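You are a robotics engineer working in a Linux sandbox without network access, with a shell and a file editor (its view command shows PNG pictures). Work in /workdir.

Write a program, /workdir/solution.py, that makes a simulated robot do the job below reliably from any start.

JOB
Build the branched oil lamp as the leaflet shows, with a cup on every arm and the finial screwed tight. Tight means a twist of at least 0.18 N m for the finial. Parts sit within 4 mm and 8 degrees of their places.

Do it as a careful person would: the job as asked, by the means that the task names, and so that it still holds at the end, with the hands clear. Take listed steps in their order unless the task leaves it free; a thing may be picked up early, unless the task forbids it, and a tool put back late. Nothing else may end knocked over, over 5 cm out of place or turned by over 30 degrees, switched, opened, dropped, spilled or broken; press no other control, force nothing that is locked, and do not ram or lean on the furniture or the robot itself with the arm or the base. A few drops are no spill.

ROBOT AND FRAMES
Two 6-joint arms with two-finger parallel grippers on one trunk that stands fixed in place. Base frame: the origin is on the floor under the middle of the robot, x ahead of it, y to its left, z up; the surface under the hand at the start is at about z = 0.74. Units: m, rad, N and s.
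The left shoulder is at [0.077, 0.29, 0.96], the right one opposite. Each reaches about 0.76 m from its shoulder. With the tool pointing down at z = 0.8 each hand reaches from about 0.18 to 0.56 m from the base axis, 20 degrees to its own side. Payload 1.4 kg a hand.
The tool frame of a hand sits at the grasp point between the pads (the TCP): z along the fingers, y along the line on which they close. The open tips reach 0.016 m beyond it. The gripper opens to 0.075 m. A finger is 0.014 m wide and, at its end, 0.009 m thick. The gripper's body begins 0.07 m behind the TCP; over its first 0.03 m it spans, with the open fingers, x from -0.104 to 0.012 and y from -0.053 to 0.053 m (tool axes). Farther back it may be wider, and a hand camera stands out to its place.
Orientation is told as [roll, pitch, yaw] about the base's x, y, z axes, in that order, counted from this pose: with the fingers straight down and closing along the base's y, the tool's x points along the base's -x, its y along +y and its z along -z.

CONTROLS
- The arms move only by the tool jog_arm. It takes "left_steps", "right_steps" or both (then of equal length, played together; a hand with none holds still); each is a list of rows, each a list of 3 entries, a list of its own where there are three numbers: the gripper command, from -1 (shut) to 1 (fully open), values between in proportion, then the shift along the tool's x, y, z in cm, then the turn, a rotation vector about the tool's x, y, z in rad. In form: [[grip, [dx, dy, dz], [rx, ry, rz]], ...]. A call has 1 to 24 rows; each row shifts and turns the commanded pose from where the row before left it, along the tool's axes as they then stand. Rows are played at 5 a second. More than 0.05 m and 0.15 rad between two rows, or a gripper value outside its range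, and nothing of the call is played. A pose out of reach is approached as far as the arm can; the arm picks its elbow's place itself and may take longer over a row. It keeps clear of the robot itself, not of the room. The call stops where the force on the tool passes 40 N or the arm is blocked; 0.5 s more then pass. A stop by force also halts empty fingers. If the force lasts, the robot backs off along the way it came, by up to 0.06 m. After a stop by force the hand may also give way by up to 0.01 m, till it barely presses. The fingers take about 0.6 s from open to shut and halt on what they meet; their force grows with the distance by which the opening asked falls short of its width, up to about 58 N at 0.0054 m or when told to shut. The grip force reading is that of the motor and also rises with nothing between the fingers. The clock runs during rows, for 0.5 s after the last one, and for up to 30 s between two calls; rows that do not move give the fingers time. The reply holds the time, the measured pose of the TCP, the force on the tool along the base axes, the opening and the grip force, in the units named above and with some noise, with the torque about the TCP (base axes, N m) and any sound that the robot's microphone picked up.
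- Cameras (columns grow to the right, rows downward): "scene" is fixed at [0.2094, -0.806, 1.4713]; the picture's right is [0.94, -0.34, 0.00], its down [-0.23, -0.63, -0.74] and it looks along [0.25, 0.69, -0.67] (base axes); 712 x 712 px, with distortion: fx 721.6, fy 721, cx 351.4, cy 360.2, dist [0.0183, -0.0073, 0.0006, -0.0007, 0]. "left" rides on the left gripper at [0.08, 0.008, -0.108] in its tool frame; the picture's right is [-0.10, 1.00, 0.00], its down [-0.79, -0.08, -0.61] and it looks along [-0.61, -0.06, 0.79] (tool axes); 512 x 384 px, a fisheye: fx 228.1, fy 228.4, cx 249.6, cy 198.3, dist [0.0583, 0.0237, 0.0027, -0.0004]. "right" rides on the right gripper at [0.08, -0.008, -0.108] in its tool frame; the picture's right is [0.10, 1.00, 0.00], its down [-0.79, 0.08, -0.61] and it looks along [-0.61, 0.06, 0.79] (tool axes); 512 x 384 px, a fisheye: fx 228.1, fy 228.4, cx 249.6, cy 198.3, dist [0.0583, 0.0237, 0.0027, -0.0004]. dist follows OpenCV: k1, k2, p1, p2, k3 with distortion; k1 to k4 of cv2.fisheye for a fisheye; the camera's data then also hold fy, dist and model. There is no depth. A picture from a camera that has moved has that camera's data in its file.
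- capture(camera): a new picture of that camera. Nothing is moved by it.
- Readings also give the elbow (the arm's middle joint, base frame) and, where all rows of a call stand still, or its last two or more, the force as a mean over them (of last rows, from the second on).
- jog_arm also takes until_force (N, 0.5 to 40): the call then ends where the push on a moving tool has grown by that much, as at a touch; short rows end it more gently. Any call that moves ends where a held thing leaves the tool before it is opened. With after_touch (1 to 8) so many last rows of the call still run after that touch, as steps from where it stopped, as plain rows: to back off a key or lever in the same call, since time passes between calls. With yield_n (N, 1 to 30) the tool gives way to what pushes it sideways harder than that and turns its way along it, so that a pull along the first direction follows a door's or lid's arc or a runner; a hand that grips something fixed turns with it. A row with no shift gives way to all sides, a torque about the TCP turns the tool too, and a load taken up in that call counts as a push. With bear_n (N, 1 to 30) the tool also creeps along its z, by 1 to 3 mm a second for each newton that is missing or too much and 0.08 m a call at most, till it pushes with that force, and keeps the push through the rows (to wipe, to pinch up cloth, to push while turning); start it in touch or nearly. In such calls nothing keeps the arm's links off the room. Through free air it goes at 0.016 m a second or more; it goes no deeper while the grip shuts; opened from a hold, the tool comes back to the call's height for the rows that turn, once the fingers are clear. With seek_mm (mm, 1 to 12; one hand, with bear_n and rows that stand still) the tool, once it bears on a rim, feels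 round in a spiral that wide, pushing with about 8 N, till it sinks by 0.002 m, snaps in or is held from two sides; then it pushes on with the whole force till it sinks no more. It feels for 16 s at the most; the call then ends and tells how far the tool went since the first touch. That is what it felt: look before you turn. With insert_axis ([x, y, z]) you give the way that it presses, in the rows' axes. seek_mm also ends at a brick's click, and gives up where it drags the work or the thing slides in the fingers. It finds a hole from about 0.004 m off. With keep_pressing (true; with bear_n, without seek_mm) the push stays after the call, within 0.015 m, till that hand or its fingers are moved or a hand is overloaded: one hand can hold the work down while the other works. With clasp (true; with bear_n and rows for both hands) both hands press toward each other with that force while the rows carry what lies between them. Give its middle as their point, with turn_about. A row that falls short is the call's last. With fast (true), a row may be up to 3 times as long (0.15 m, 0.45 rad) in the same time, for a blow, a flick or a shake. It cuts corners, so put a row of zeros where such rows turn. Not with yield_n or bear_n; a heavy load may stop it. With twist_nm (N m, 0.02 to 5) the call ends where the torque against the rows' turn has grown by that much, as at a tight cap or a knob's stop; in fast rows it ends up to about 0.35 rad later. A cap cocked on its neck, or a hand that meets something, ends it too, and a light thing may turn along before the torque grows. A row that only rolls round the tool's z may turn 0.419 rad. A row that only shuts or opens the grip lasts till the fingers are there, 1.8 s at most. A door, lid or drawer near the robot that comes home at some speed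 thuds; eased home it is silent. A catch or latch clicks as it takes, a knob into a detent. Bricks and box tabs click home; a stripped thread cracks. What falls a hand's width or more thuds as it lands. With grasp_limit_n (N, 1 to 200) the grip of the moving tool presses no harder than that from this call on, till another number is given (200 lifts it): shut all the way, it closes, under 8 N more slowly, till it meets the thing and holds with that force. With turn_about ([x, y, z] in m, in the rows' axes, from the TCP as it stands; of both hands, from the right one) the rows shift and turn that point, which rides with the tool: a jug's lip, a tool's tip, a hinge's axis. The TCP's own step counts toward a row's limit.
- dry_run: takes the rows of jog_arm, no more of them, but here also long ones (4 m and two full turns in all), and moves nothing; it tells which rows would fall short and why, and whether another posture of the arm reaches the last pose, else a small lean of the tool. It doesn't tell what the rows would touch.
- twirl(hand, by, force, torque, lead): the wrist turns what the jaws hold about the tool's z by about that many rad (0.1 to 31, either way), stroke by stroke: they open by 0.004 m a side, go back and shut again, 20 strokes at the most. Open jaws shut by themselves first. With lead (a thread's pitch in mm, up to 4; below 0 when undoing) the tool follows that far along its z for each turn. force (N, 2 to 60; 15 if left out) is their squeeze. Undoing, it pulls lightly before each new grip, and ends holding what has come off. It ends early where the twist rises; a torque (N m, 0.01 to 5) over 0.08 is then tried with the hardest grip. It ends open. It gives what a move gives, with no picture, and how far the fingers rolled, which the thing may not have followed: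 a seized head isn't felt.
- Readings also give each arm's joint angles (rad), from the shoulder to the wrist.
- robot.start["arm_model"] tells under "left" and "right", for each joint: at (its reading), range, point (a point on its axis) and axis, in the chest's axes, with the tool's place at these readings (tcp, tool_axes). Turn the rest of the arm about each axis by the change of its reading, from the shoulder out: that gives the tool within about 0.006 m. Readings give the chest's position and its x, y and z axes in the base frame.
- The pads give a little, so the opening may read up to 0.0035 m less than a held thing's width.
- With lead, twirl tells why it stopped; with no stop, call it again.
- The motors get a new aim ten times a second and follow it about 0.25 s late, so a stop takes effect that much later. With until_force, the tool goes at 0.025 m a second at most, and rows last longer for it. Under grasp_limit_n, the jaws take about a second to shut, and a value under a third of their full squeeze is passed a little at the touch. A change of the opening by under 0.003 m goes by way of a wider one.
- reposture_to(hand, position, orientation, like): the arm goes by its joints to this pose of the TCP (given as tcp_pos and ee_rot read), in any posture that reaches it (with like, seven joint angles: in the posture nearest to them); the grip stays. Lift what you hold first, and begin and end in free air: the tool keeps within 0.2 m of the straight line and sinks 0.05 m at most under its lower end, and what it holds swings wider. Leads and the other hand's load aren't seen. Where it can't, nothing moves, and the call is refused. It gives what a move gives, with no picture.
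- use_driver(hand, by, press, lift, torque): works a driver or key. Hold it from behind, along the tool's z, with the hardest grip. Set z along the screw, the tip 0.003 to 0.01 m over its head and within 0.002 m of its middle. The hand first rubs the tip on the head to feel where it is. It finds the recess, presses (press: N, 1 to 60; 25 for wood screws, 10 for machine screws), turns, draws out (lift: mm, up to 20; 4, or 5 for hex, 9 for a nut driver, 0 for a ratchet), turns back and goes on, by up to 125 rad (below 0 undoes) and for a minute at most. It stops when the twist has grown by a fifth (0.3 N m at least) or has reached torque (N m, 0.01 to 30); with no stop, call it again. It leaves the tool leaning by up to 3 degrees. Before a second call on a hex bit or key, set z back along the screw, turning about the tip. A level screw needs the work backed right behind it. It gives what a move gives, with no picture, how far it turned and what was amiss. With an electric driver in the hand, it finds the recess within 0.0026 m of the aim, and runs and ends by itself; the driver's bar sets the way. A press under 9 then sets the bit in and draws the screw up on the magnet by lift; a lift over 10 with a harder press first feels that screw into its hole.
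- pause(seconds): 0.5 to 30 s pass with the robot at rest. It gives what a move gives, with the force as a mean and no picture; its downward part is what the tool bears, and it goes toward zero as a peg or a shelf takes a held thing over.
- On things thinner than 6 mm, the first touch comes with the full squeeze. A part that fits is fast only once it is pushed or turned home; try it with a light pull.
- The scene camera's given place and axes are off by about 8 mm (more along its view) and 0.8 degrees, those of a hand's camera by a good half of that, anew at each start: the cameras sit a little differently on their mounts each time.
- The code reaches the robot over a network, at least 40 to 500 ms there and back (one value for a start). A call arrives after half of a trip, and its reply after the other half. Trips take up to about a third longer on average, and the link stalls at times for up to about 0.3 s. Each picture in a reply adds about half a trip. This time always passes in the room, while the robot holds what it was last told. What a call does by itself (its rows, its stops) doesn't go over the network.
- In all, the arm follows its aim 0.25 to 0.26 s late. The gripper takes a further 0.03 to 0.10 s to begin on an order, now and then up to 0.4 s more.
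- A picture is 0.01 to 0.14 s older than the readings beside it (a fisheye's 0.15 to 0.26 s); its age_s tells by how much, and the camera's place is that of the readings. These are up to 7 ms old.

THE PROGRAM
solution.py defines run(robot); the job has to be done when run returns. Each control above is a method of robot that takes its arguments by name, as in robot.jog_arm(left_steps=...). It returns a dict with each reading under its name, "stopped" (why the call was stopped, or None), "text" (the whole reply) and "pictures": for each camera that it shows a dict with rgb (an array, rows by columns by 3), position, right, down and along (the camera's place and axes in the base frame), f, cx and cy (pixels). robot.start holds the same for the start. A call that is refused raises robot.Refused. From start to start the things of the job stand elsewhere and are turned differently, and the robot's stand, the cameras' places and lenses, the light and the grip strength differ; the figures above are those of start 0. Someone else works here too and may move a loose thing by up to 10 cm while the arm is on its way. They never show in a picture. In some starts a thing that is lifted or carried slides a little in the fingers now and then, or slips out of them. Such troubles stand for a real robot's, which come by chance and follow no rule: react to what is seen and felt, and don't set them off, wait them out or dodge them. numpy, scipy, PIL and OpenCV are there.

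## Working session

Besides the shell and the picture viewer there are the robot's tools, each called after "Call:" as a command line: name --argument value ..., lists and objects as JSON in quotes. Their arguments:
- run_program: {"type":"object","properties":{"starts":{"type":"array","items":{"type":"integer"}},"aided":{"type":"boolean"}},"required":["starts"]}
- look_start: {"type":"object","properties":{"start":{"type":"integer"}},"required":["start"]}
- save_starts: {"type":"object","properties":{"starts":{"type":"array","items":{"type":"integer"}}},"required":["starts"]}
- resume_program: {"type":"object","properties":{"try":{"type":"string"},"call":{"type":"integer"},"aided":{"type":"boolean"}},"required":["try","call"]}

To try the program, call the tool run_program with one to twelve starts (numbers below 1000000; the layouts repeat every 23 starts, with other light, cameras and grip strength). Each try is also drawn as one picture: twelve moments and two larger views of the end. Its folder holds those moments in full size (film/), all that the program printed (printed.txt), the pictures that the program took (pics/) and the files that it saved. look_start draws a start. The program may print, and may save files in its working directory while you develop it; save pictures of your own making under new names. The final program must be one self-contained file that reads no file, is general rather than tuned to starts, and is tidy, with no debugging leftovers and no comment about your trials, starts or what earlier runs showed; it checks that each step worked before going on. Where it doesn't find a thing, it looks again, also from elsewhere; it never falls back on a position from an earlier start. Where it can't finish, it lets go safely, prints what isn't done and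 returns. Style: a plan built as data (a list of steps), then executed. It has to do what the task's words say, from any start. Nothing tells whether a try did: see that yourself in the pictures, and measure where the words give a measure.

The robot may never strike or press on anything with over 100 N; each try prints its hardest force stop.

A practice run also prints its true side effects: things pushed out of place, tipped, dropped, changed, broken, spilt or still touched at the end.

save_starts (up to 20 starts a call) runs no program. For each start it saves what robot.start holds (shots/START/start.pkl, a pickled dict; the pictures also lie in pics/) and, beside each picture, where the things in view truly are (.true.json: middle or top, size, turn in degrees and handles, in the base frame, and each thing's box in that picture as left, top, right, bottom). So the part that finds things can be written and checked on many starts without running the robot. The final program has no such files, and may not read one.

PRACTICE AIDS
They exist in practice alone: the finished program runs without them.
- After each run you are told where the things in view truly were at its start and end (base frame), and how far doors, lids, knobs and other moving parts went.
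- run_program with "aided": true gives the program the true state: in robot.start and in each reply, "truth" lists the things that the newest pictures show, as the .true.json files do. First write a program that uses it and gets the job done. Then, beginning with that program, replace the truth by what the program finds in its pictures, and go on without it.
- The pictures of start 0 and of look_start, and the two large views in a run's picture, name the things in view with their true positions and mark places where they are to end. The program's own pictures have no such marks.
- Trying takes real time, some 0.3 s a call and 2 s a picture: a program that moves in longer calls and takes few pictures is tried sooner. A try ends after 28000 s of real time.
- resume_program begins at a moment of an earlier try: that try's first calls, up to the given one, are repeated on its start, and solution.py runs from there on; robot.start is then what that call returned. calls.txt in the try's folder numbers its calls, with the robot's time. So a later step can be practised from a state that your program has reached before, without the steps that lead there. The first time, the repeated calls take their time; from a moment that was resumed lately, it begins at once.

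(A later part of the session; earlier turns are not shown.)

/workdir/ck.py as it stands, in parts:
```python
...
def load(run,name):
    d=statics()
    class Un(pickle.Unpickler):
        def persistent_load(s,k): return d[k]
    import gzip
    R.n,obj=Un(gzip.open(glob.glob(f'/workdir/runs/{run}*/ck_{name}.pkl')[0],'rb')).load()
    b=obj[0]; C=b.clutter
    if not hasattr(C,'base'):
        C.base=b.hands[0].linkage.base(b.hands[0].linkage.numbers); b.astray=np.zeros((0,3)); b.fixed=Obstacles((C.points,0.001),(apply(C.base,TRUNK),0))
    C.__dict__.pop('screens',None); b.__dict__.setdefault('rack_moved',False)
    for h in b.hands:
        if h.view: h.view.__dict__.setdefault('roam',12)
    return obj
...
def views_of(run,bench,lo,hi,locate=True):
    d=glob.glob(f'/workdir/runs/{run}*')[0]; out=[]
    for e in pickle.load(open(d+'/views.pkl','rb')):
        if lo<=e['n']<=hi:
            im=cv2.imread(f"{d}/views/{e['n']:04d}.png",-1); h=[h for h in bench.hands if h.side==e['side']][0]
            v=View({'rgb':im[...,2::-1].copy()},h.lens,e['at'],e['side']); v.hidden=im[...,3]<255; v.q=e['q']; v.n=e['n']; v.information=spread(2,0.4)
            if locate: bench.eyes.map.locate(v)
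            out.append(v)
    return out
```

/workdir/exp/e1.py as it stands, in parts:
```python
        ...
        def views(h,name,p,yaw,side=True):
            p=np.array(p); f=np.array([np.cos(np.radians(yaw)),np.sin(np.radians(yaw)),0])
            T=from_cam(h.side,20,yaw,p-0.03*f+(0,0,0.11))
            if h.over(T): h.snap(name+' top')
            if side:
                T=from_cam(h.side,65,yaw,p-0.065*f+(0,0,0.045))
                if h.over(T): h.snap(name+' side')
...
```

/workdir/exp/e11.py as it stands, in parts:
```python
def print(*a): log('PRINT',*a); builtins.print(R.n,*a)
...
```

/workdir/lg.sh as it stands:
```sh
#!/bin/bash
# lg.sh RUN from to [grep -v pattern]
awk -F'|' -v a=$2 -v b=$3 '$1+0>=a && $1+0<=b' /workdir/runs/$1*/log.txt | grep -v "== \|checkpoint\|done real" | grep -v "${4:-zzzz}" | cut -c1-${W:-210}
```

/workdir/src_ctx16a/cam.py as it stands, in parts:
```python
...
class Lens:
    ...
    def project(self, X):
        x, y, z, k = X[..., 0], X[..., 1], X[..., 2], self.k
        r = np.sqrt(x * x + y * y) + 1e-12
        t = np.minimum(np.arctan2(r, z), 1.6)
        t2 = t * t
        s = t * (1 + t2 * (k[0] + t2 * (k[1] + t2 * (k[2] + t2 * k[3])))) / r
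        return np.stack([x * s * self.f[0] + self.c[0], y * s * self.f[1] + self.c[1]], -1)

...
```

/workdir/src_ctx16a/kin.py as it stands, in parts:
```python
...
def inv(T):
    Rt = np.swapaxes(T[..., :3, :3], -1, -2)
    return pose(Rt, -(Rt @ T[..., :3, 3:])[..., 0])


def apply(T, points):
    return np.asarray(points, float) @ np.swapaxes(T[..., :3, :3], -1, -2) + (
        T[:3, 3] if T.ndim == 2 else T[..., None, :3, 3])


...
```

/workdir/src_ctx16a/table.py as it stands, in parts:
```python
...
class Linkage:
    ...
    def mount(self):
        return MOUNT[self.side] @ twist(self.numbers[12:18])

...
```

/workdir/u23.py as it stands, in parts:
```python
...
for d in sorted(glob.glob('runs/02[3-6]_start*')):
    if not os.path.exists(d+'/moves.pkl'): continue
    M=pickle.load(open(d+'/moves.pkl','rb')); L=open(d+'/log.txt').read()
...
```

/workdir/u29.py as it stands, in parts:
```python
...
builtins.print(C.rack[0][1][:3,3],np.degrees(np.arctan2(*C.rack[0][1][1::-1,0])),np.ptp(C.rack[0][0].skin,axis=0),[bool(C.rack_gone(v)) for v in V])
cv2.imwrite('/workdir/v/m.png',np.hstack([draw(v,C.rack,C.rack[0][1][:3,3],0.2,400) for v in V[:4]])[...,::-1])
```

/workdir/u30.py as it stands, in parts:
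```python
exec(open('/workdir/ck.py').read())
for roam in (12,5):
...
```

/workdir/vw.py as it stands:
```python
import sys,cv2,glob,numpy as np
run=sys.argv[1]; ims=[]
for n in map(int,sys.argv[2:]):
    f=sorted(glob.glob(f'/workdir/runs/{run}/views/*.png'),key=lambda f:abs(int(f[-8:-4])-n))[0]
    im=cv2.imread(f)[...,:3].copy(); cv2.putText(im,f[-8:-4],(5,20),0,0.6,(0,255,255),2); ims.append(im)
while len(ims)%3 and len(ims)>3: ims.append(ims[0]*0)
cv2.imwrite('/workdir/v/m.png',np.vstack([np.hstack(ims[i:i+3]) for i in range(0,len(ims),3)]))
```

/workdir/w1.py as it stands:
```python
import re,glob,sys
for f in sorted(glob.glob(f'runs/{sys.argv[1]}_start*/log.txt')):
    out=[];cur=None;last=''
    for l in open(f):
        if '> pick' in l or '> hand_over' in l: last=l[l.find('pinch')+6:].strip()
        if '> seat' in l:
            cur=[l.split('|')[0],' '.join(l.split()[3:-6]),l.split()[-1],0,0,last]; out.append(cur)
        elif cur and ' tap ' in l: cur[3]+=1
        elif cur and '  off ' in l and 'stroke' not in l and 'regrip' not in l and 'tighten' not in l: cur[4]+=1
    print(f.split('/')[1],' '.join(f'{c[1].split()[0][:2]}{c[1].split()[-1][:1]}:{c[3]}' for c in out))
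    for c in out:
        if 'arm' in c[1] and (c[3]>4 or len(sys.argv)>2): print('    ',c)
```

View /workdir/v/a.png

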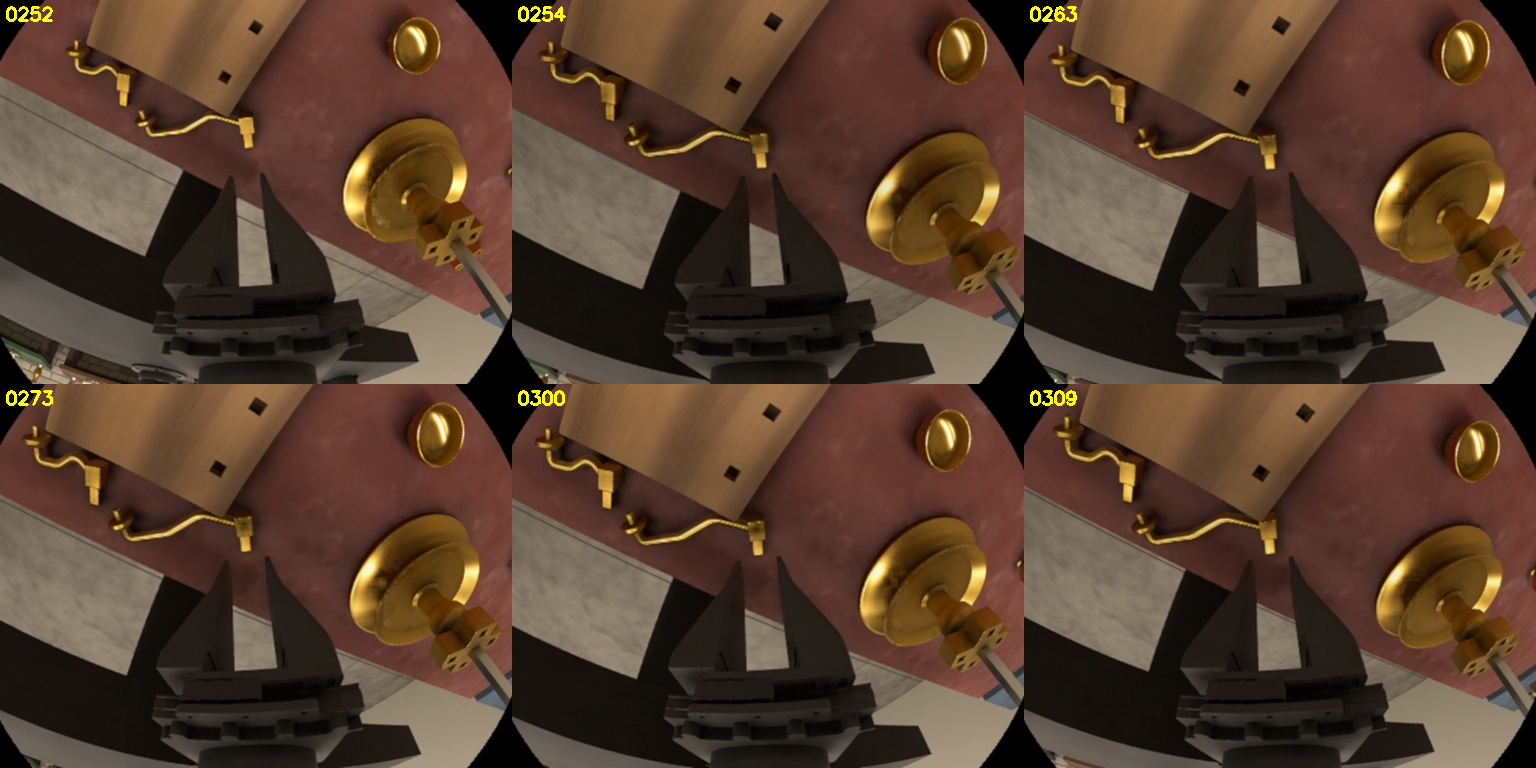

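View /workdir/v/b.png

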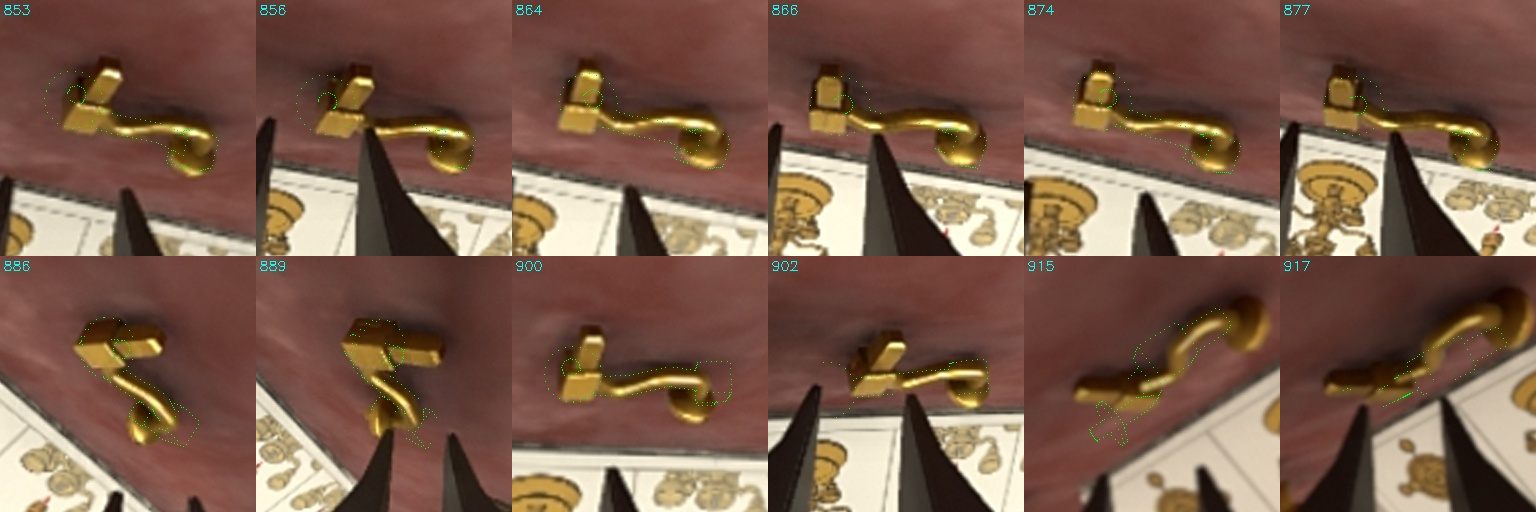

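```bash
cd /workdir; W=190 ./lg.sh 029_start110 112 325 "plan_\|glide" | cut -c1-190 | head -90; python3 vw.py 029_start110 194 196 218 220 274 320; cp v/m.png v/a.png
```

```text
118|267   fit foot [ 2.7  0.8  0.1 -0.1 -0.  -0.1] l=0.81 s=1.00/79,0.85/196 | rod [ 2.5  1.   0.1 -0.1 -0.  -0.1] l=-0.09 s=0.40/326,0.65/318 loc [1, 1]
118|267  > pick right dish[ 567. -159.  751.] grasp pinch [ 0.  0. 16.] z [ 0.13 -0.22 -0.97] d 11.6
122|277   fit dish [ 0.2  0.2 -0.1 -0.   0.  -0. ] l=0.92 s=0.93/356 loc [1]
125|289    settle [-0.6  0.1 -2.6] [-0.5  0.  -3. ] [ 0.1 -0.  -1.8]
126|289   fit dish [ 0.1  0.1 -0.  -0.  -0.   0. ] l=0.89 s=0.83/354 loc [1]
128|297    settle [-0.8  0.  -0.9] [ 0.7 -0.5  0.4]
129|299   width 21.9 of 24.0
130|301    STOP jog_arm stopped in row 4 (right hand): the held thing left the tool; the comma
130|301 PRINT mount dish 1 of 1: the dish slipped out of the fingers
140|316  search 5 found [('dish', [568.0, -158.0, 751.0], 0.79)] missing {}
140|316  > pick right dish[ 568. -158.  751.] grasp pinch [ 0.  0. 16.] z [-0.25 -0.4  -0.88] d 10.1
144|327   fit dish [ 0.1 -0.  -0.1 -0.  -0.   0. ] l=0.88 s=0.94/364 loc [1]
146|336    settle [0.3 1.9 2.3] [ 0.9 -0.1  1.8]
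147|336   fit dish [ 0.1 -0.  -0.   0.  -0.   0. ] l=0.91 s=0.88/365 loc [1]
149|344    settle [-0.8 -0.9 -1.3] [-0.2 -0.  -0.9]
150|346   width 21.6 of 24.0
152|347   fit dish [-0. -0.  0. -0.  0. -0.] l=0.94 s=0.94/270 loc [1]
152|347  > seat right dish pivot -0.51 drop 0.000 tilt 29
155|355   fit dish [-0. -0.  0. -0. -0. -0.] l=0.94 s=0.93/271 loc [1]
158|361   fit dish [-2.8 -1.2 -1.  -0.   0.2  0. ] l=0.76 s=0.93/269,0.56/185 | rod [-1.3 -0.3 -0.   0.  -0.  -0. ] l=0.00 s=0.33/187,0.38/126 loc [0, 1]
158|361   fit dish [-0.   0.3  0.2  0.  -0.1  0. ] l=0.77 s=0.93/270,0.58/184 | rod [-0.2  0.1 -0.1 -0.  -0.  -0. ] l=0.00 s=0.32/166,0.36/126 loc [0, 1]
158|361   fit rod [ 0.1  0.  -0.   0.  -0.  -0.1] l=-0.05 s=0.32/167,0.37/126 loc [0, 1]
158|361   fit dish [ 0.1  0.   0.   0.1 -0.  -0. ] l=0.77 s=0.93/270,0.59/184 | rod [-0.1 -0.  -0.1  0.  -0.  -0. ] l=0.00 s=0.31/167,0.36/126 loc [0, 1]
158|361   off [ 0.79 -0.51 31.6  -1.35  0.6   0.12]
162|378    settle [2.3 2.9 4.6] [0.2 0.5 2. ] [-0.1  0.6  0.9] [ 0.5 -0.1  0.2]
166|384   fit dish [ 1.6 -0.9 -0.5  0.  -0.4 -0.1] l=0.75 s=0.94/272,0.63/143,0.69/148 | rod [ 1.2 -0.8 -0.1  0.   0.   0.1] l=0.00 s=0.31/136,0.31/74,0.83/110 loc [0, 0, 1]
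166|384   off [-1.16 -0.22  2.72 -0.33  0.55 -0.24]
167|388    settle [ 0.2  0.2 -0.7]
168|390   tap [0. 0.] [ 0.27 -0.69 -7.42]
176|405   fit dish [-0.5 -0.5 -0.  -0.   0.1 -0.1] l=0.74 s=0.71/240 loc [0]
182|418   end [ 2.6   4.69 -0.85  0.11 -0.18  0.16]
187|422   fit dish [-0.2 -0.1  0.  -0.   0.  -0.1] l=0.34 s=0.61/344,0.00/0 loc [0, 0]
187|422   sits [ 0.12  0.22 -0.42 -0.1   0.09 -0.18]
187|422  > pick right short baluster[ 347. -302.  755.] grasp pinch [ 0.  0. 15.] z [-0.05  0.22 -0.97] d 7.7
191|434   fit short baluster [ 0.1 -0.2 -0.1 -0.  -0.   0. ] l=0.90 s=0.92/130 loc [1]
192|438    settle [-0.6 -0.5 -0.4]
193|438   fit short baluster [ 0.1 -0.1 -0.  -0.  -0.   0. ] l=0.88 s=0.87/136 loc [1]
195|447    settle [1.  0.6 0.7] [-0.1  0.8 -0. ]
196|448   width 34.9 of 35.8
197|451    STOP jog_arm stopped in row 4 (right hand): the held thing left the tool; the comma
197|451 PRINT mount short baluster 1 of 1: the short baluster slipped out of the fingers
209|473  search 5 found [('short baluster', [362.0, -273.0, 755.0], 0.52)] missing {}
209|473  > pick right short baluster[ 362. -273.  755.] grasp pinch [ 0.  0. 15.] z [ 0.25 -0.03 -0.97] d 7.2
213|483   fit short baluster [ 0.   0.1 -0.   0.   0.   0. ] l=0.53 s=0.37/133 loc [1]
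214|488    settle [1.2 0.1 0.1]
215|488   fit short baluster [-0. -0. -0.  0.  0. -0.] l=0.48 s=0.33/139 loc [1]
217|497    settle [ 0.1 -1.   0.7] [0.7 0.  0.1]
218|498   width 32.8 of 35.8
220|500   fit short baluster [-0.3 -0.7  0.5 -0.   0.  -0. ] l=0.21 s=0.25/93 loc [1]
220|500 PRINT mount short baluster 1 of 1: the short baluster does not sit in the fingers as it should
220|500  > put_down right
223|508   fit short baluster [-0.5  0.   0.4 -0.  -0.6 -0. ] l=0.34 s=0.36/88 loc [1]
237|530  search 5 found [('short baluster', [349.0, -305.0, 755.0], 0.58)] missing {}
237|530  > pick right short baluster[ 349. -305.  755.] grasp pinch [ 0.  0. 15.] z [ 0.11 -0.13 -0.99] d 7.3
241|540   fit short baluster [ 0.1 -0.1  0.   0.   0.   0. ] l=0.59 s=0.42/130 loc [1]
242|544    settle [ 0.5 -0.3 -0.7]
243|544   fit short baluster [ 0. -0.  0.  0. -0. -0.] l=0.49 s=0.32/133 loc [1]
245|553    settle [0.9 0.5 1.2] [0.3 1.  0.1]
246|555   width 36.6 of 35.8
248|556   fit short baluster [-0.1 -0.   0.  -0.1  0.2  0. ] l=0.65 s=0.47/86 loc [1]
248|556  > put_down right
250|563   fit short baluster [ 0.   0.  -0.   0.1  0.   0. ] l=0.67 s=0.51/86 loc [1]
251|568    settle [1.  0.5 1.1]
256|573   fit short baluster [-0.2  0.  -0.  -0.   0.  -0. ] l=0.55 s=0.39/110 loc [1]
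266|591  search 5 found [('short baluster', [336.0, -306.0, 754.0], 0.52)] missing {}
266|591  > pick right short baluster[ 336. -306.  754.] grasp pinch [ 0.  0. 15.] z [-0.31 -0.07 -0.95] d 7.5
270|601   fit short baluster [ 0.  0. -0.  0. -0. -0.] l=0.52 s=0.39/133 loc [1]
271|606    settle [ 0.1  0.6 -0.3]
272|606   fit short baluster [-0.1 -0.1 -0.   0.  -0.   0. ] l=0.44 s=0.35/141 loc [1]
273|611    settle [0.6 0.1 0.5]
274|613   width 32.8 of 35.8
276|614   fit short baluster [ 0.4 -0.5 -0.5 -0.3 -0.1 -0. ] l=0.39 s=0.34/95 loc [1]
276|614  > seat right short baluster pivot -0.74 drop 0.000 tilt 15
277|618    STOP jog_arm stopped in row 7 (right hand): the held thing left the tool; the comma
277|618 PRINT mount short baluster 1 of 1: the short baluster slipped out of the fingers
287|633  search 5 found [('short baluster', [338.0, -323.0, 755.0], 0.49)] missing {}
287|633  > pick right short baluster[ 338. -323.  755.] grasp pinch [ 0.  0. 15.] z [-0.23  0.04 -0.97] d 8.0
291|645   fit short baluster [ 0.  0. -0. -0. -0. -0.] l=0.53 s=0.39/132 loc [1]
292|650    settle [ 0.5 -0.6  0.5]
293|650   fit short baluster [ 0.3 -0.   0.  -0.  -0.  -0. ] l=0.47 s=0.33/137 loc [1]
294|654    settle [-0.5  0.1 -0.6]
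295|656   width 32.9 of 35.8
297|658   fit short baluster [-0.  -0.2 -0.1 -0.1  0.3 -0. ] l=0.29 s=0.23/95 loc [1]
297|658 PRINT mount short baluster 1 of 1: the short baluster does not sit in the fingers as it should
297|658  > put_down right
299|664   fit short baluster [ 0.8 -0.1 -0.6  0.1  0.5 -0. ] l=0.23 s=0.22/97 loc [1]
313|684  search 5 found [('short baluster', [346.0, -305.0, 755.0], 0.55)] missing {}
313|684  > pick right short baluster[ 346. -305.  755.] grasp pinch [ 0.  0. 15.] z [-0.3  -0.18 -0.94] d 7.2
317|697   fit short baluster [ 0.1  0.  -0.   0.   0.  -0. ] l=0.44 s=0.33/140 loc [1]
318|702    settle [-0.3  0.7  1.2]
```

View /workdir/v/a.png

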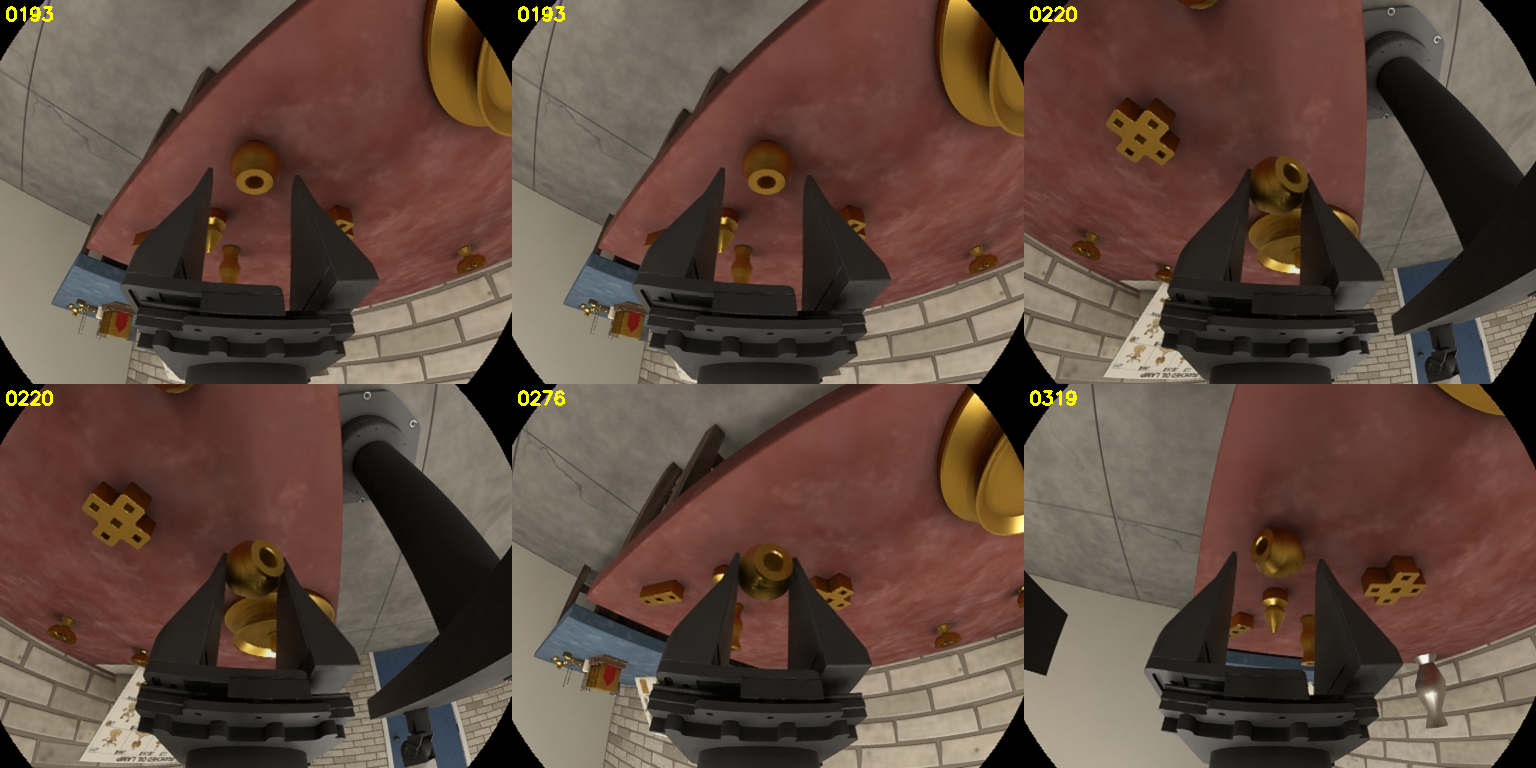

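```bash
cd /workdir; sed -n '/^class Linkage/,$p' src/kin.py; grep -n "def calibrate" -A42 src/table.py src/kin.py | cut -d- -f3- | head -60; sed -n 1,37p src/body.py
```

```text
src/table.py:201:def calibrate(linkages):
    """Fits the linkages to their sightings, and shifts, turns and scales the sightings to suit."""
    records, middle = [k.record() for k in linkages], np.array([0.45, 0, TABLE])

    def regauged(cameras, g):
        out = cameras.copy()
        out[:, :3, 3] = (out[:, :3, 3] - middle) * (1 + 0.03 * g[3])
        return pose(spin(2, 0.05 * g[2]), middle + [0.03 * g[0], 0.03 * g[1], 0]) @ out

    def misfit(y):
        return np.concatenate([k.misfit(k.USUAL + x * k.DOUBT, regauged(r[0], y), *r[1:])
                               for k, r, x in zip(linkages, records, y[4:].reshape(len(linkages), -1))] + [y])

    y = least_squares(misfit, np.zeros(4 + len(linkages) * len(Linkage.USUAL)),
                      loss='soft_l1', f_scale=2.0, max_nfev=25).x
    for k, r, x in zip(linkages, records, y[4:].reshape(len(linkages), -1)):
        k.numbers = k.USUAL + x * k.DOUBT
        for view, camera in zip(k.sightings, regauged(r[0], y)):
            view.at = camera


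# ---------------------------------------------------------------- the robot's own bulk

def finger(sign):
    """One finger, from the pad's plane outward: its slim end, its broad root, and the hull that has to keep clear."""
    levels = ((16, -7, 7, 9), (0, -10, 8, 9), (-24, -32, 9, 15), (-52, -92, 10, 23), (-70, -92, 10, 24), (14, -11, 7, 9))
    rings = np.array([[(x, sign * y, z) for x in (back, front) for y in (0, thick)] for z, back, front, thick in levels])
    return [convex(rings[span].reshape(-1, 3) / 1000, 0.008) for span in (np.s_[:3], np.s_[2:5], np.s_[:])]


def bulky(shape, berth):
    """The shape, marked as one that should keep further from things than a fingertip."""
    shape.berth = berth
    return shape


FINGERS = {sign: finger(sign) for sign in (-1, 1)}
PALM = [bulky(box(*spans, 0.012), 0.002) for spans in (((-104, 12), 106, (-100, -70)), ((-78, -10), 68, (-200, -100)))]
CAMERA = [bulky(box(*spans, 0.012), 0.002) for spans in (((-10, 88), 8, (-122, -114)), ((62, 98), 28, (-127, -92)))]
LIMBS = [(link, bulky(box(*spans, 0.02), 0.008)) for link, spans in (
    (1, (76, 76, (60, 264))), (2, ((-45, 90), 90, (-45, 90))),
    (2, ((90, 245), 60, (30, 90))), (3, ((-35, 95), 76, (-110, 35))))]
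CORNERS = np.array([(7, 0, 16), (-7, 0, 16), (-92, 0, -52), (-104, 0, -70), (98, 0, -92)]) / 1000
BEAM = box((-100, 168), 860, (785, 858), 0.04)                              # what the shoulders stand on
TRUNK = np.vstack([box((60, 168), 860, (745, 858), 0.01).skin, box((20, 85), 190, (860, 1400), 0.02).skin])
PEDESTALS = np.array([shoulder(side) + z * EZ for side in SIDES for z in np.arange(-0.1, 0.05, 0.01)])


def gripper(side, tool, width, seen=False):
    """The solids of a gripper and their poses, as they are seen or else as they touch; tool may be a stack of poses."""
    camera = tool @ shift(y=0.008 * SIGN[side])
    return ([(shape, tool) for shape in PALM] + [(shape, camera) for shape in CAMERA]
            + [(shape, tool @ pose(p=np.multiply.outer(sign * width / 2, EY)))
               for sign in (-1, 1) for shape in (FINGERS[sign][:2] if seen else FINGERS[sign][2:])])
```

```bash
cd /workdir; sed -n '/^class Linkage/,/^def calibrate/p' src/table.py; sed -n '/^class Obstacles/,$p' src/body.py; cat > u31.py <<'EOF'
exec(open('/workdir/ck.py').read())
rows=[]
for run in sys.argv[1:]:
    b=load(run,'boot')[0]; d=f'/workdir/runs/{run}'; ims=[]
    M=pickle.load(open(d+'/moves.pkl','rb')); VV=pickle.load(open(d+'/views.pkl','rb'))
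    for h in b.hands:
        builtins.print(run,h.side,h.linkage.mount[:3,3]*1e3)
        best=None
        for e in [e for e in VV if e['side']==h.side and not e['load']][:25]:
            im=cv2.imread(f"{d}/views/{e['n']:04d}.png",-1); rgb=im[...,2::-1]
            s=(rgb[140:175,190:320,0].astype(float)-rgb[140:175,190:320,1]>25).mean()
            if best is None or s>best[0]: best=s,rgb,e['n'],im[...,3]
        _,rgb,n,al=best
        im=cv2.resize(rgb[150:210,176:336],None,fx=4,fy=4,interpolation=cv2.INTER_CUBIC)
        for x,c in ((7,(0,255,0)),(-7,(0,255,255))):
            P=np.array([(x,y,16) for y in np.arange(-40,41,2)])/1000
            for u,v in (h.lens.project(apply(inv(h.linkage.mount),P))-(176,150)+0.5)*4-0.5:
                cv2.circle(im,(int(round(u)),int(round(v))),1,c,-1)
        cv2.putText(im,f'{run} {h.side} {n}',(3,14),0,0.5,(255,255,0),1); ims.append(im)
    rows.append(np.hstack(ims))
cv2.imwrite('/workdir/v/m.png',np.vstack(rows)[...,::-1])
EOF
export OMP_NUM_THREADS=1; python3 u31.py 029_start101 029_start110 029_start96 029_start99 029_start108
```

```text
class Linkage:
    """The true pose of a hand and its camera, from the motors' readings.

    Its numbers: the joints' offsets, the lean of the arm's base, the camera's seat, and each joint's
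    sag and play under weight."""
    DEG, MM = np.radians(1), 0.001
    USUAL = np.r_[np.zeros(18), np.array([0, .04, .02, .2, .03, 0, 0, 0, 0, .2, .13, 0]) * DEG]
    DOUBT = np.r_[np.array([.5, .7, .7, 3, 1.5, 1.5]) * DEG, [3 * MM] * 3, np.array([.7, 1.2, .3]) * DEG,
                  [4 * MM] * 3, [.6 * DEG] * 3,
                  np.array([.001, .03, .05, .08, .06, .001, .001, .001, .001, .1, .07, .001]) * DEG]

    def __init__(self, side):
        self.side, self.numbers, self.sightings = side, self.USUAL.copy(), []

    def base(self, x):
        return shift(*shoulder(self.side)) @ twist(x[6:12]) @ shift(*-shoulder(self.side))

    def bend(self, q, x, torque=None):
        torque = gravity_torques(self.side, q) if torque is None else torque
        return x[:6] + x[18:24] * torque + x[24:] * np.tanh(torque / 0.15)

    def frames(self, q):
        base = self.base(self.numbers)
        return [base @ f for f in link_frames(self.side, q + self.bend(q, self.numbers))]

    def tool(self, q):
        return self.frames(q)[5]

    def joints(self, tool):
        """The readings at which the hand truly stands at this pose, and their room."""
        x = self.numbers
        q, room = inverse(self.side, inv(self.base(x)) @ tool)
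        return q - self.bend(q, x), room

    @property
    def mount(self):
        return MOUNT[self.side] @ twist(self.numbers[12:18])

    def misfit(self, x, cameras, q, torque):
        """How the cameras of the sightings differ from the model's, in units of its usual error."""
        model = self.base(x) @ forward(self.side, q + self.bend(q, x, torque)) @ MOUNT[self.side] @ twist(x[12:18])
        turn = Rotation.from_matrix(cameras[:, :3, :3] @ np.swapaxes(model[:, :3, :3], 1, 2)).as_rotvec()
        return np.c_[(cameras[:, :3, 3] - model[:, :3, 3]) / 0.0005, turn / 0.0015].ravel()

    def record(self):
        q = np.array([v.q for v in self.sightings])
        return np.array([v.at for v in self.sightings]), q, gravity_torques(self.side, q)

    def believable(self):
        """Drops the sightings that the model is far from explaining, and gives the rest."""
        if self.sightings:
            worst = np.abs(self.misfit(self.numbers, *self.record())).reshape(-1, 6).max(1)
            self.sightings = [view for view, miss in zip(self.sightings, worst) if miss < 15]
        return self.sightings


def calibrate(linkages):
class Obstacles:
    """What an arm has to keep clear of: the table, and clouds of points that each ask for an extra margin."""
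    AMPLE = 0.03

    def __init__(self, *clouds, table=True):
        self.clouds = [(cKDTree(points), extra) for points, extra in clouds if len(points)]
        self.table = table

    def __add__(self, other):
        both = Obstacles(table=self.table or other.table)
        both.clouds = self.clouds + other.clouds
        return both

    def wider(self, margin):
        wider = Obstacles(table=self.table)
        wider.clouds = [(tree, extra + margin) for tree, extra in self.clouds]
        return wider

    def room(self, solids, enough=AMPLE, least=-0.004):
        """The clearance, from the least that matters up to what is enough, for each of a stack of poses of solids."""
        room = np.full(len(solids[0][1]), enough)
        for shape, poses in sorted(solids, key=lambda solid: -solid[0].berth):
            middles = poses[:, :3, :3] @ shape.middle + poses[:, :3, 3]
            if self.table and middles[:, 2].min() - shape.radius < TABLE + enough + 2 * shape.berth:
                room = np.minimum(room, (poses[:, 2, :3] @ shape.skin.T).min(1) + poses[:, 2, 3] - TABLE
                                  + 0.0015 - 2 * shape.berth)
            for tree, extra in self.clouds:
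                extra += shape.berth
                reach = shape.radius + enough + extra
                for k in np.nonzero((tree.query(middles, distance_upper_bound=reach)[0] < reach) & (room > least))[0]:
                    if len(shape.solids) == 1:
                        near = tree.data[tree.query_ball_point(middles[k], reach)]
                        free = shape.depth((near - poses[k, :3, 3]) @ poses[k, :3, :3]).min()
                    else:
                        skin = apply(poses[k], shape.skin[::2])
                        free = tree.query(skin, distance_upper_bound=enough + extra + 0.002)[0].min() - 0.002
                    room[k] = min(room[k], free - extra)
        return room


KEEP_OUT = Obstacles((TRUNK, 0), (PEDESTALS, 0.044), table=False)
029_start101 left [  82.08    8.29 -113.57]
029_start101 right [  76.16  -10.04 -103.29]
029_start110 left [  89.49   10.83 -111.79]
029_start110 right [  78.59  -10.78 -109.83]
029_start96 left [  77.82    7.97 -109.42]
029_start96 right [  75.55   -7.17 -101.88]
029_start99 left [  85.1    11.01 -114.33]
029_start99 right [  78.53  -10.56 -107.92]
029_start108 left [  76.38    3.09 -101.01]
029_start108 right [  78.98   -6.58 -108.29]
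```

View /workdir/v/m.png

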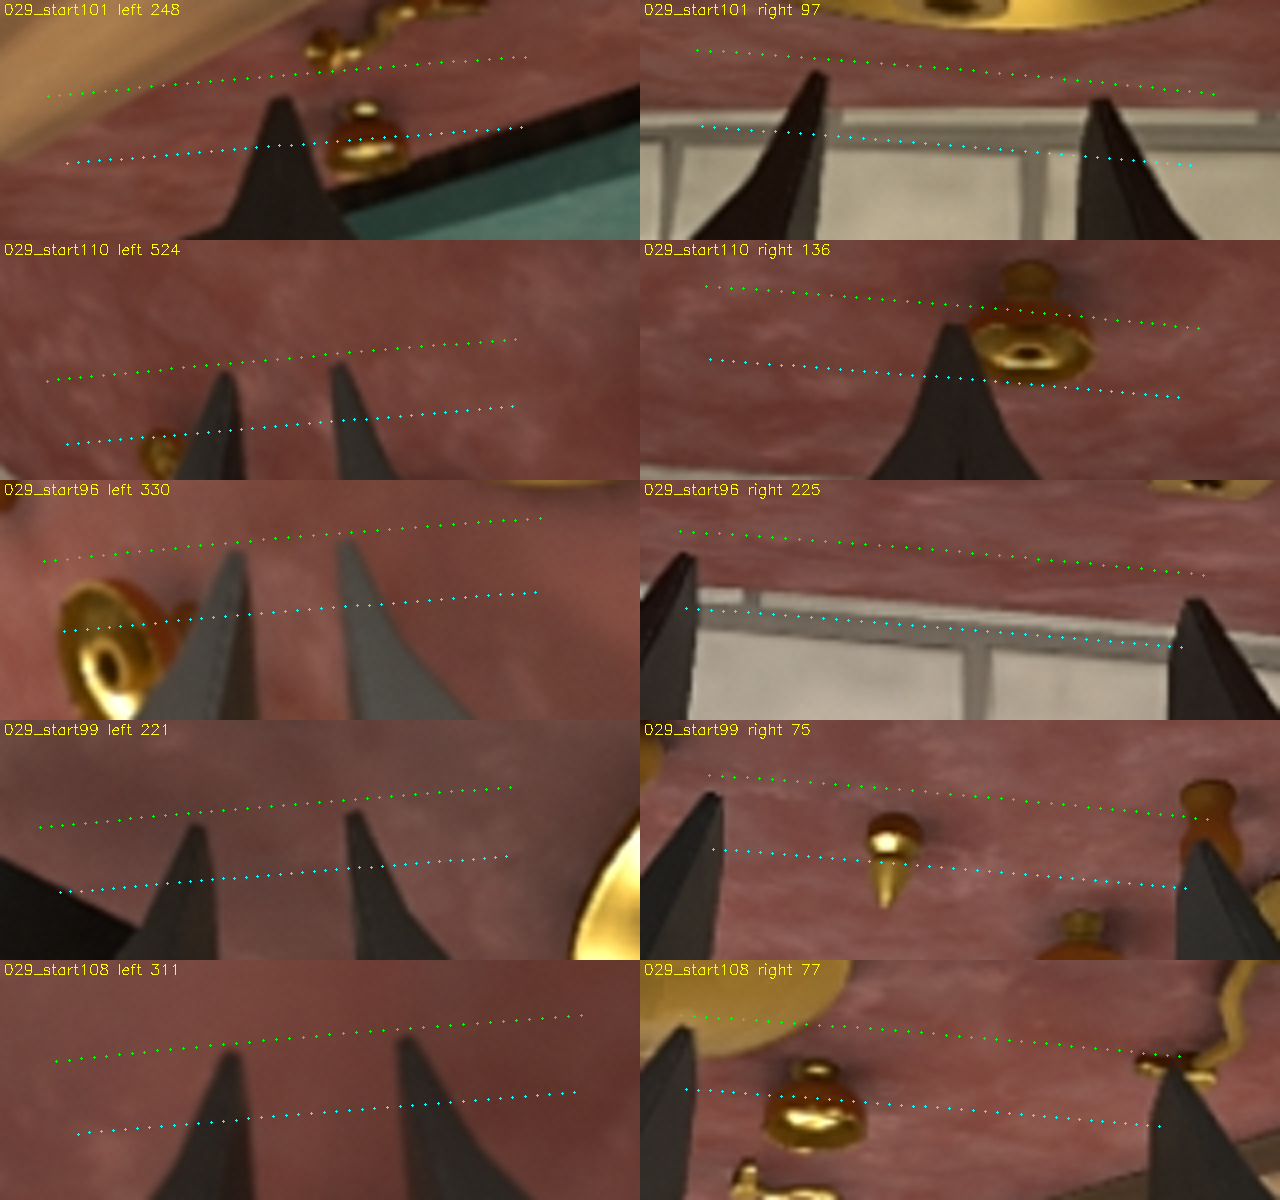

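```bash
cd /workdir; W=170 ./lg.sh 029_start100 491 700 "plan_\|glide\|  fit\|settle\|tap" | cut -c1-170; echo; W=170 ./lg.sh 029_start100 528 545 "plan_" | cut -c1-170;  echo; W=170 ./lg.sh 029_start99 532 548 "plan_" | cut -c1-170; echo; W=170 ./lg.sh 029_start98 890 901 "plan_" | cut -c1-170; echo;  W=170 ./lg.sh 029_start99 355 395 "plan_\|glide" | cut -c1-170; ls runs/029_start110/*.pkl runs/029_start100/*.pkl; python3 w1.py 029
```

```text
491|1171    STOP jog_arm stopped in row 3 (left hand): the held thing left the tool; the comman
491|1171 PRINT mount long arm 4 of 4: the long arm slipped out of the fingers
503|1194  search 5 found [('long arm', [462.0, 170.0, 747.0], 0.86)] missing {}
503|1194  > pick left long arm[462. 170. 747.] grasp pinch [  0.   0. -14.] z [ 0.   -1.   -0.09] d 13.5
513|1226   width 6.0 of 7.0
515|1227  > hand_over left grasp pinch [ 0.  0. 12.] z [-0.84  0.   -0.54] d 7.2
528|1266   width 11.2 of 11.2
533|1273  > seat right long arm pivot -0.00 drop 0.000 tilt 57
539|1289   off [-4.43 21.4  31.97  4.19  0.82  1.35]
541|1295 PRINT mount long arm 4 of 4: the right hand was held up
541|1295  > put_down right
563|1342  search 5 found [] missing {'long arm': 1}
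573|1360  search 5 found [] missing {'long arm': 1}
583|1381  search 5 found [] missing {'long arm': 1}
583|1381  search 5 found [] missing {'long arm': 1}
594|1401  search 5 found [] missing {'long arm': 1}
605|1425  search 5 found [] missing {'long arm': 1}
616|1447  search 5 found [] missing {'long arm': 1}
626|1466  search 5 found [] missing {'long arm': 1}
636|1482  search 5 found [] missing {'long arm': 1}
646|1501  search 5 found [] missing {'long arm': 1}
646|1501 PRINT mount long arm 4 of 4: no long arm can be taken
658|1531  search 5 found [] missing {'long arm': 1}
670|1555  search 5 found [] missing {'long arm': 1}
683|1584  search 5 found [('long arm', [205.0, -151.0, 745.0], 0.74)] missing {}
683|1584  search 5 found [] missing {}
683|1584  > pick left long arm[ 205. -151.  745.] grasp pinch [  0.  -0. -13.] z [-0.    0.97  0.25] d 13.3
692|1617   width 5.9 of 7.0
694|1619  > put_down left

528|1266   width 11.2 of 11.2
530|1268    glide [-0.1  0.5 -0.3] F [ 1.  0. -1.] w 14.3
532|1268   fit long arm [ 0.  -0.2 -0.3  0.2  0.3 -0. ] l=0.47 s=0.53/36,0.69/110 loc [1, 1]
533|1273  > seat right long arm pivot -0.00 drop 0.000 tilt 57
536|1283   fit long arm [ 0.2  0.3  0.   0.  -0.   0. ] l=0.49 s=0.62/17 loc [1]
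539|1289   fit long arm [-0.   0.5  4.4 -3.9  2.3 -0.3] l=0.63 s=0.45/20,0.87/46 | cross hub [-0.4  0.6 -0.2  0.1 -0.5  0.1] l=0.47 s=0.79/133,0.79/109 loc [0, 1]
539|1289   off [-4.43 21.4  31.97  4.19  0.82  1.35]
540|1294    settle [19.1 -5.4 10.5]
541|1295    glide [-1.6  0.4 -2.6] F [ 0.  0. -1.] w 11.1
541|1295 PRINT mount long arm 4 of 4: the right hand was held up
541|1295  > put_down right
544|1304   fit long arm [ 0.1 -0.1 -0.3  0.3  0.1  0. ] l=0.82 s=0.89/20 loc [1]

532|1270   width 11.1 of 11.2
534|1273    glide [ 1.7 -0.2  2. ] F [ 8.  2. -2.] w 14.2
536|1273   fit long arm [-0.1  0.  -0.1  0.  -0.1  0.1] l=0.69 s=0.41/33,0.72/95 loc [1, 1]
537|1277  > seat right long arm pivot -0.00 drop 0.000 tilt 58
540|1289   fit long arm [0.3 0.2 0.1 0.  0.  0.1] l=0.44 s=0.58/43 loc [1]
543|1295   fit long arm [-0.3 -1.9  3.8 -2.6  2.1 -0.3] l=0.58 s=0.52/29,0.50/158 | cross hub [ 0.2  0.5  0.3  0.1 -0.2  0.4] l=0.50 s=0.82/146,0.77/101 loc [0, 1]
543|1295   off [ -0.73 -20.49  24.91  -2.86  -1.41   4.57]
544|1299    settle [-8.6 18.9  7.4]
545|1301    glide [0.4 1.  0.4] F [ 1.  1. -3.] w 11.0
545|1301 PRINT mount long arm 4 of 4: the right hand was held up
545|1301  > seat right long arm pivot -0.00 drop 0.000 tilt 59
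547|1306   fit long arm [-0.  -0.1 -0.  -0.2  0.1 -0. ] l=0.57 s=0.55/22 loc [1]

890|2033   fit short arm [ 0.3  0.1 -0.2 -0.1 -0.2  0.1] l=0.59 s=0.62/136,0.56/156 loc [0, 0]
890|2033   sits [ 0.21 -0.06  0.12 -0.98  0.96  0.06]
890|2033  > pick left short arm[659. 229. 747.] grasp pinch [23.  2.  9.] z [ 0.  -0.8 -0.6] d 12.1
894|2049   fit short arm [-0.1 -0.1 -0.1 -0.2  1.4 -0.6] l=0.77 s=0.68/159 loc [1]
895|2054    settle [-0.1 -0.5  0.3]
896|2054   fit short arm [ 0.2  0.  -0.2  0.2  0.2  0.3] l=0.77 s=0.67/162 loc [1]
899|2066    settle [-2.6 -0.1 -1.4] [-4.4  1.5 -4.3] [-5.6  1.  -5.7]
900|2067    glide [-0.1  0.2 -2.7] F [ 4. -0. -0.] w 73.8
900|2067 PRINT mount short arm 2 of 2: the left hand was held up
900|2067  > pick left short arm[659. 229. 747.] grasp pinch [23.  3.  9.] z [ 0.   -0.74 -0.67] d 10.8

355|795   fit long arm [ 0.3 -0.1 -0.1 -0.1 -0.  -0.2] l=0.75 s=0.72/173 loc [1]
355|795  > hand_over left grasp pinch [ 0.  0. 12.] z [-0.04  0.   -1.  ] d 9.4
358|803   fit long arm [ 0.3  0.3  0.1  0.4  0.2 -0.5] l=0.52 s=0.74/176 loc [1]
362|812   fit long arm [-0.   0.1 -0.1 -0.2 -0.1  0.2] l=0.62 s=0.79/107,0.73/177 loc [1, 1]
364|821    settle [1.2 1.  2.7] [-0.4 -0.  -1.4]
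365|821   fit long arm [-0.   0.1 -0.1 -0.1  0.  -0. ] l=0.64 s=0.85/105,0.72/177 loc [1, 1]
366|825    settle [-0.4 -0.1 -0.6]
367|827   width 11.1 of 11.2
371|829   fit long arm [-0.1  0.2  0.1  0.1  0.1  0. ] l=0.63 s=0.72/14,0.68/11 loc [1, 1]
372|834  > seat right long arm pivot -0.00 drop 0.000 tilt 3
375|842   fit long arm [-0. -0. -0. -0.  0. -0.] l=0.01 s=0.00/8 loc [1]
375|842 PRINT mount long arm 3 of 4: the long arm does not sit in the fingers as it should
375|842  > put_down right
378|851   fit long arm [-0.   0.   0.1  0.2  0.1  0.1] l=0.58 s=0.83/14 loc [1]
380|859    settle [1.2 0.3 1.6] [ 1.1 -0.1  0.4]
385|864   fit long arm [ 0.   0.1  0.   1.1 -0.4  0.3] l=0.86 s=0.88/143 loc [1]
385|864  > pick left long arm[343. 106. 747.] grasp pinch [85.  0. 24.] z [-0.15  0.95 -0.28] d 10.7
392|884 PRINT mount long arm 3 of 4: the long arm is not where it was
runs/029_start100/ck_491.pkl
runs/029_start100/ck_541.pkl
runs/029_start100/ck_boot.pkl
runs/029_start100/moves.pkl
runs/029_start100/views.pkl
runs/029_start110/ck_130.pkl
runs/029_start110/ck_197.pkl
runs/029_start110/ck_220.pkl
runs/029_start110/ck_277.pkl
runs/029_start110/ck_297.pkl
runs/029_start110/ck_323.pkl
runs/029_start110/ck_boot.pkl
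runs/029_start110/moves.pkl
runs/029_start110/views.pkl
029_start100 rid:1 rib:1 rih:1 ria:1 ria:4 ria:1 ria:0 ria:3 ric:1 ric:1 lec:1 ric:1 rib:1 rih:1 ria:1 ria:8 ric:1 lec:1 rib:1 rif:5
     ['1163', 'right short arm', '59', 8, 2, '[ 0.  0. 12.] z [-0.86  0.   -0.51] d 10.1']
029_start101 rid:1 rib:1 rih:1 ria:1
029_start108 rid:1 rib:1 rih:1 ria:1 ria:1 ria:4 ria:1 ric:1 ric:1 ric:1 ric:1 rib:1 rih:1
029_start110 rid:1 rib:0 rib:0 rib:72 rib:54 rib:72 rib:23
029_start96 rid:1 rib:1 rih:1 ria:1 lea:1 ria:1 ria:1 ric:1 lec:1 lec:1 ric:1 rib:1 rih:4 ria:1 ria:3 lec:1 lec:1 rib:1 rif:6
029_start97 rid:1 rib:1 rih:2 ria:11 ria:1 ria:3 ria:1 lec:1 ric:1 lec:1 lec:1 rib:1 rih:1 ria:1 ria:2 ric:1 lec:1 rib:1 rif:5
     ['343', 'right long arm', '0', 11, 2, '[ 0.  0. 12.] z [-0.01  0.   -1.  ] d 8.0']
029_start98 rid:1 rib:1 rih:1 ria:4 ria:1 ria:1 ria:1 ric:1 ric:1 lec:1 lec:2 rib:1 rih:1 ria:19 ria:5 lec:1 ric:1 rib:1 rif:5
     ['839', 'right short arm', '6', 19, 3, '[ 0.  0. 12.] z [ 0.09  0.   -1.  ] d 8.7']
     ['980', 'right short arm', '60', 5, 2, '[ 0.  0. 12.] z [-0.86  0.   -0.52] d 9.7']
029_start99 rid:1 rib:1 rih:1 ria:1 ria:1 ria:0 ria:1 ria:0 ria:1 ric:2 ric:1 ric:1 ric:1 rib:1 rih:1 ria:1 ria:1 ric:1 lec:1 rib:1 rif:5
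```

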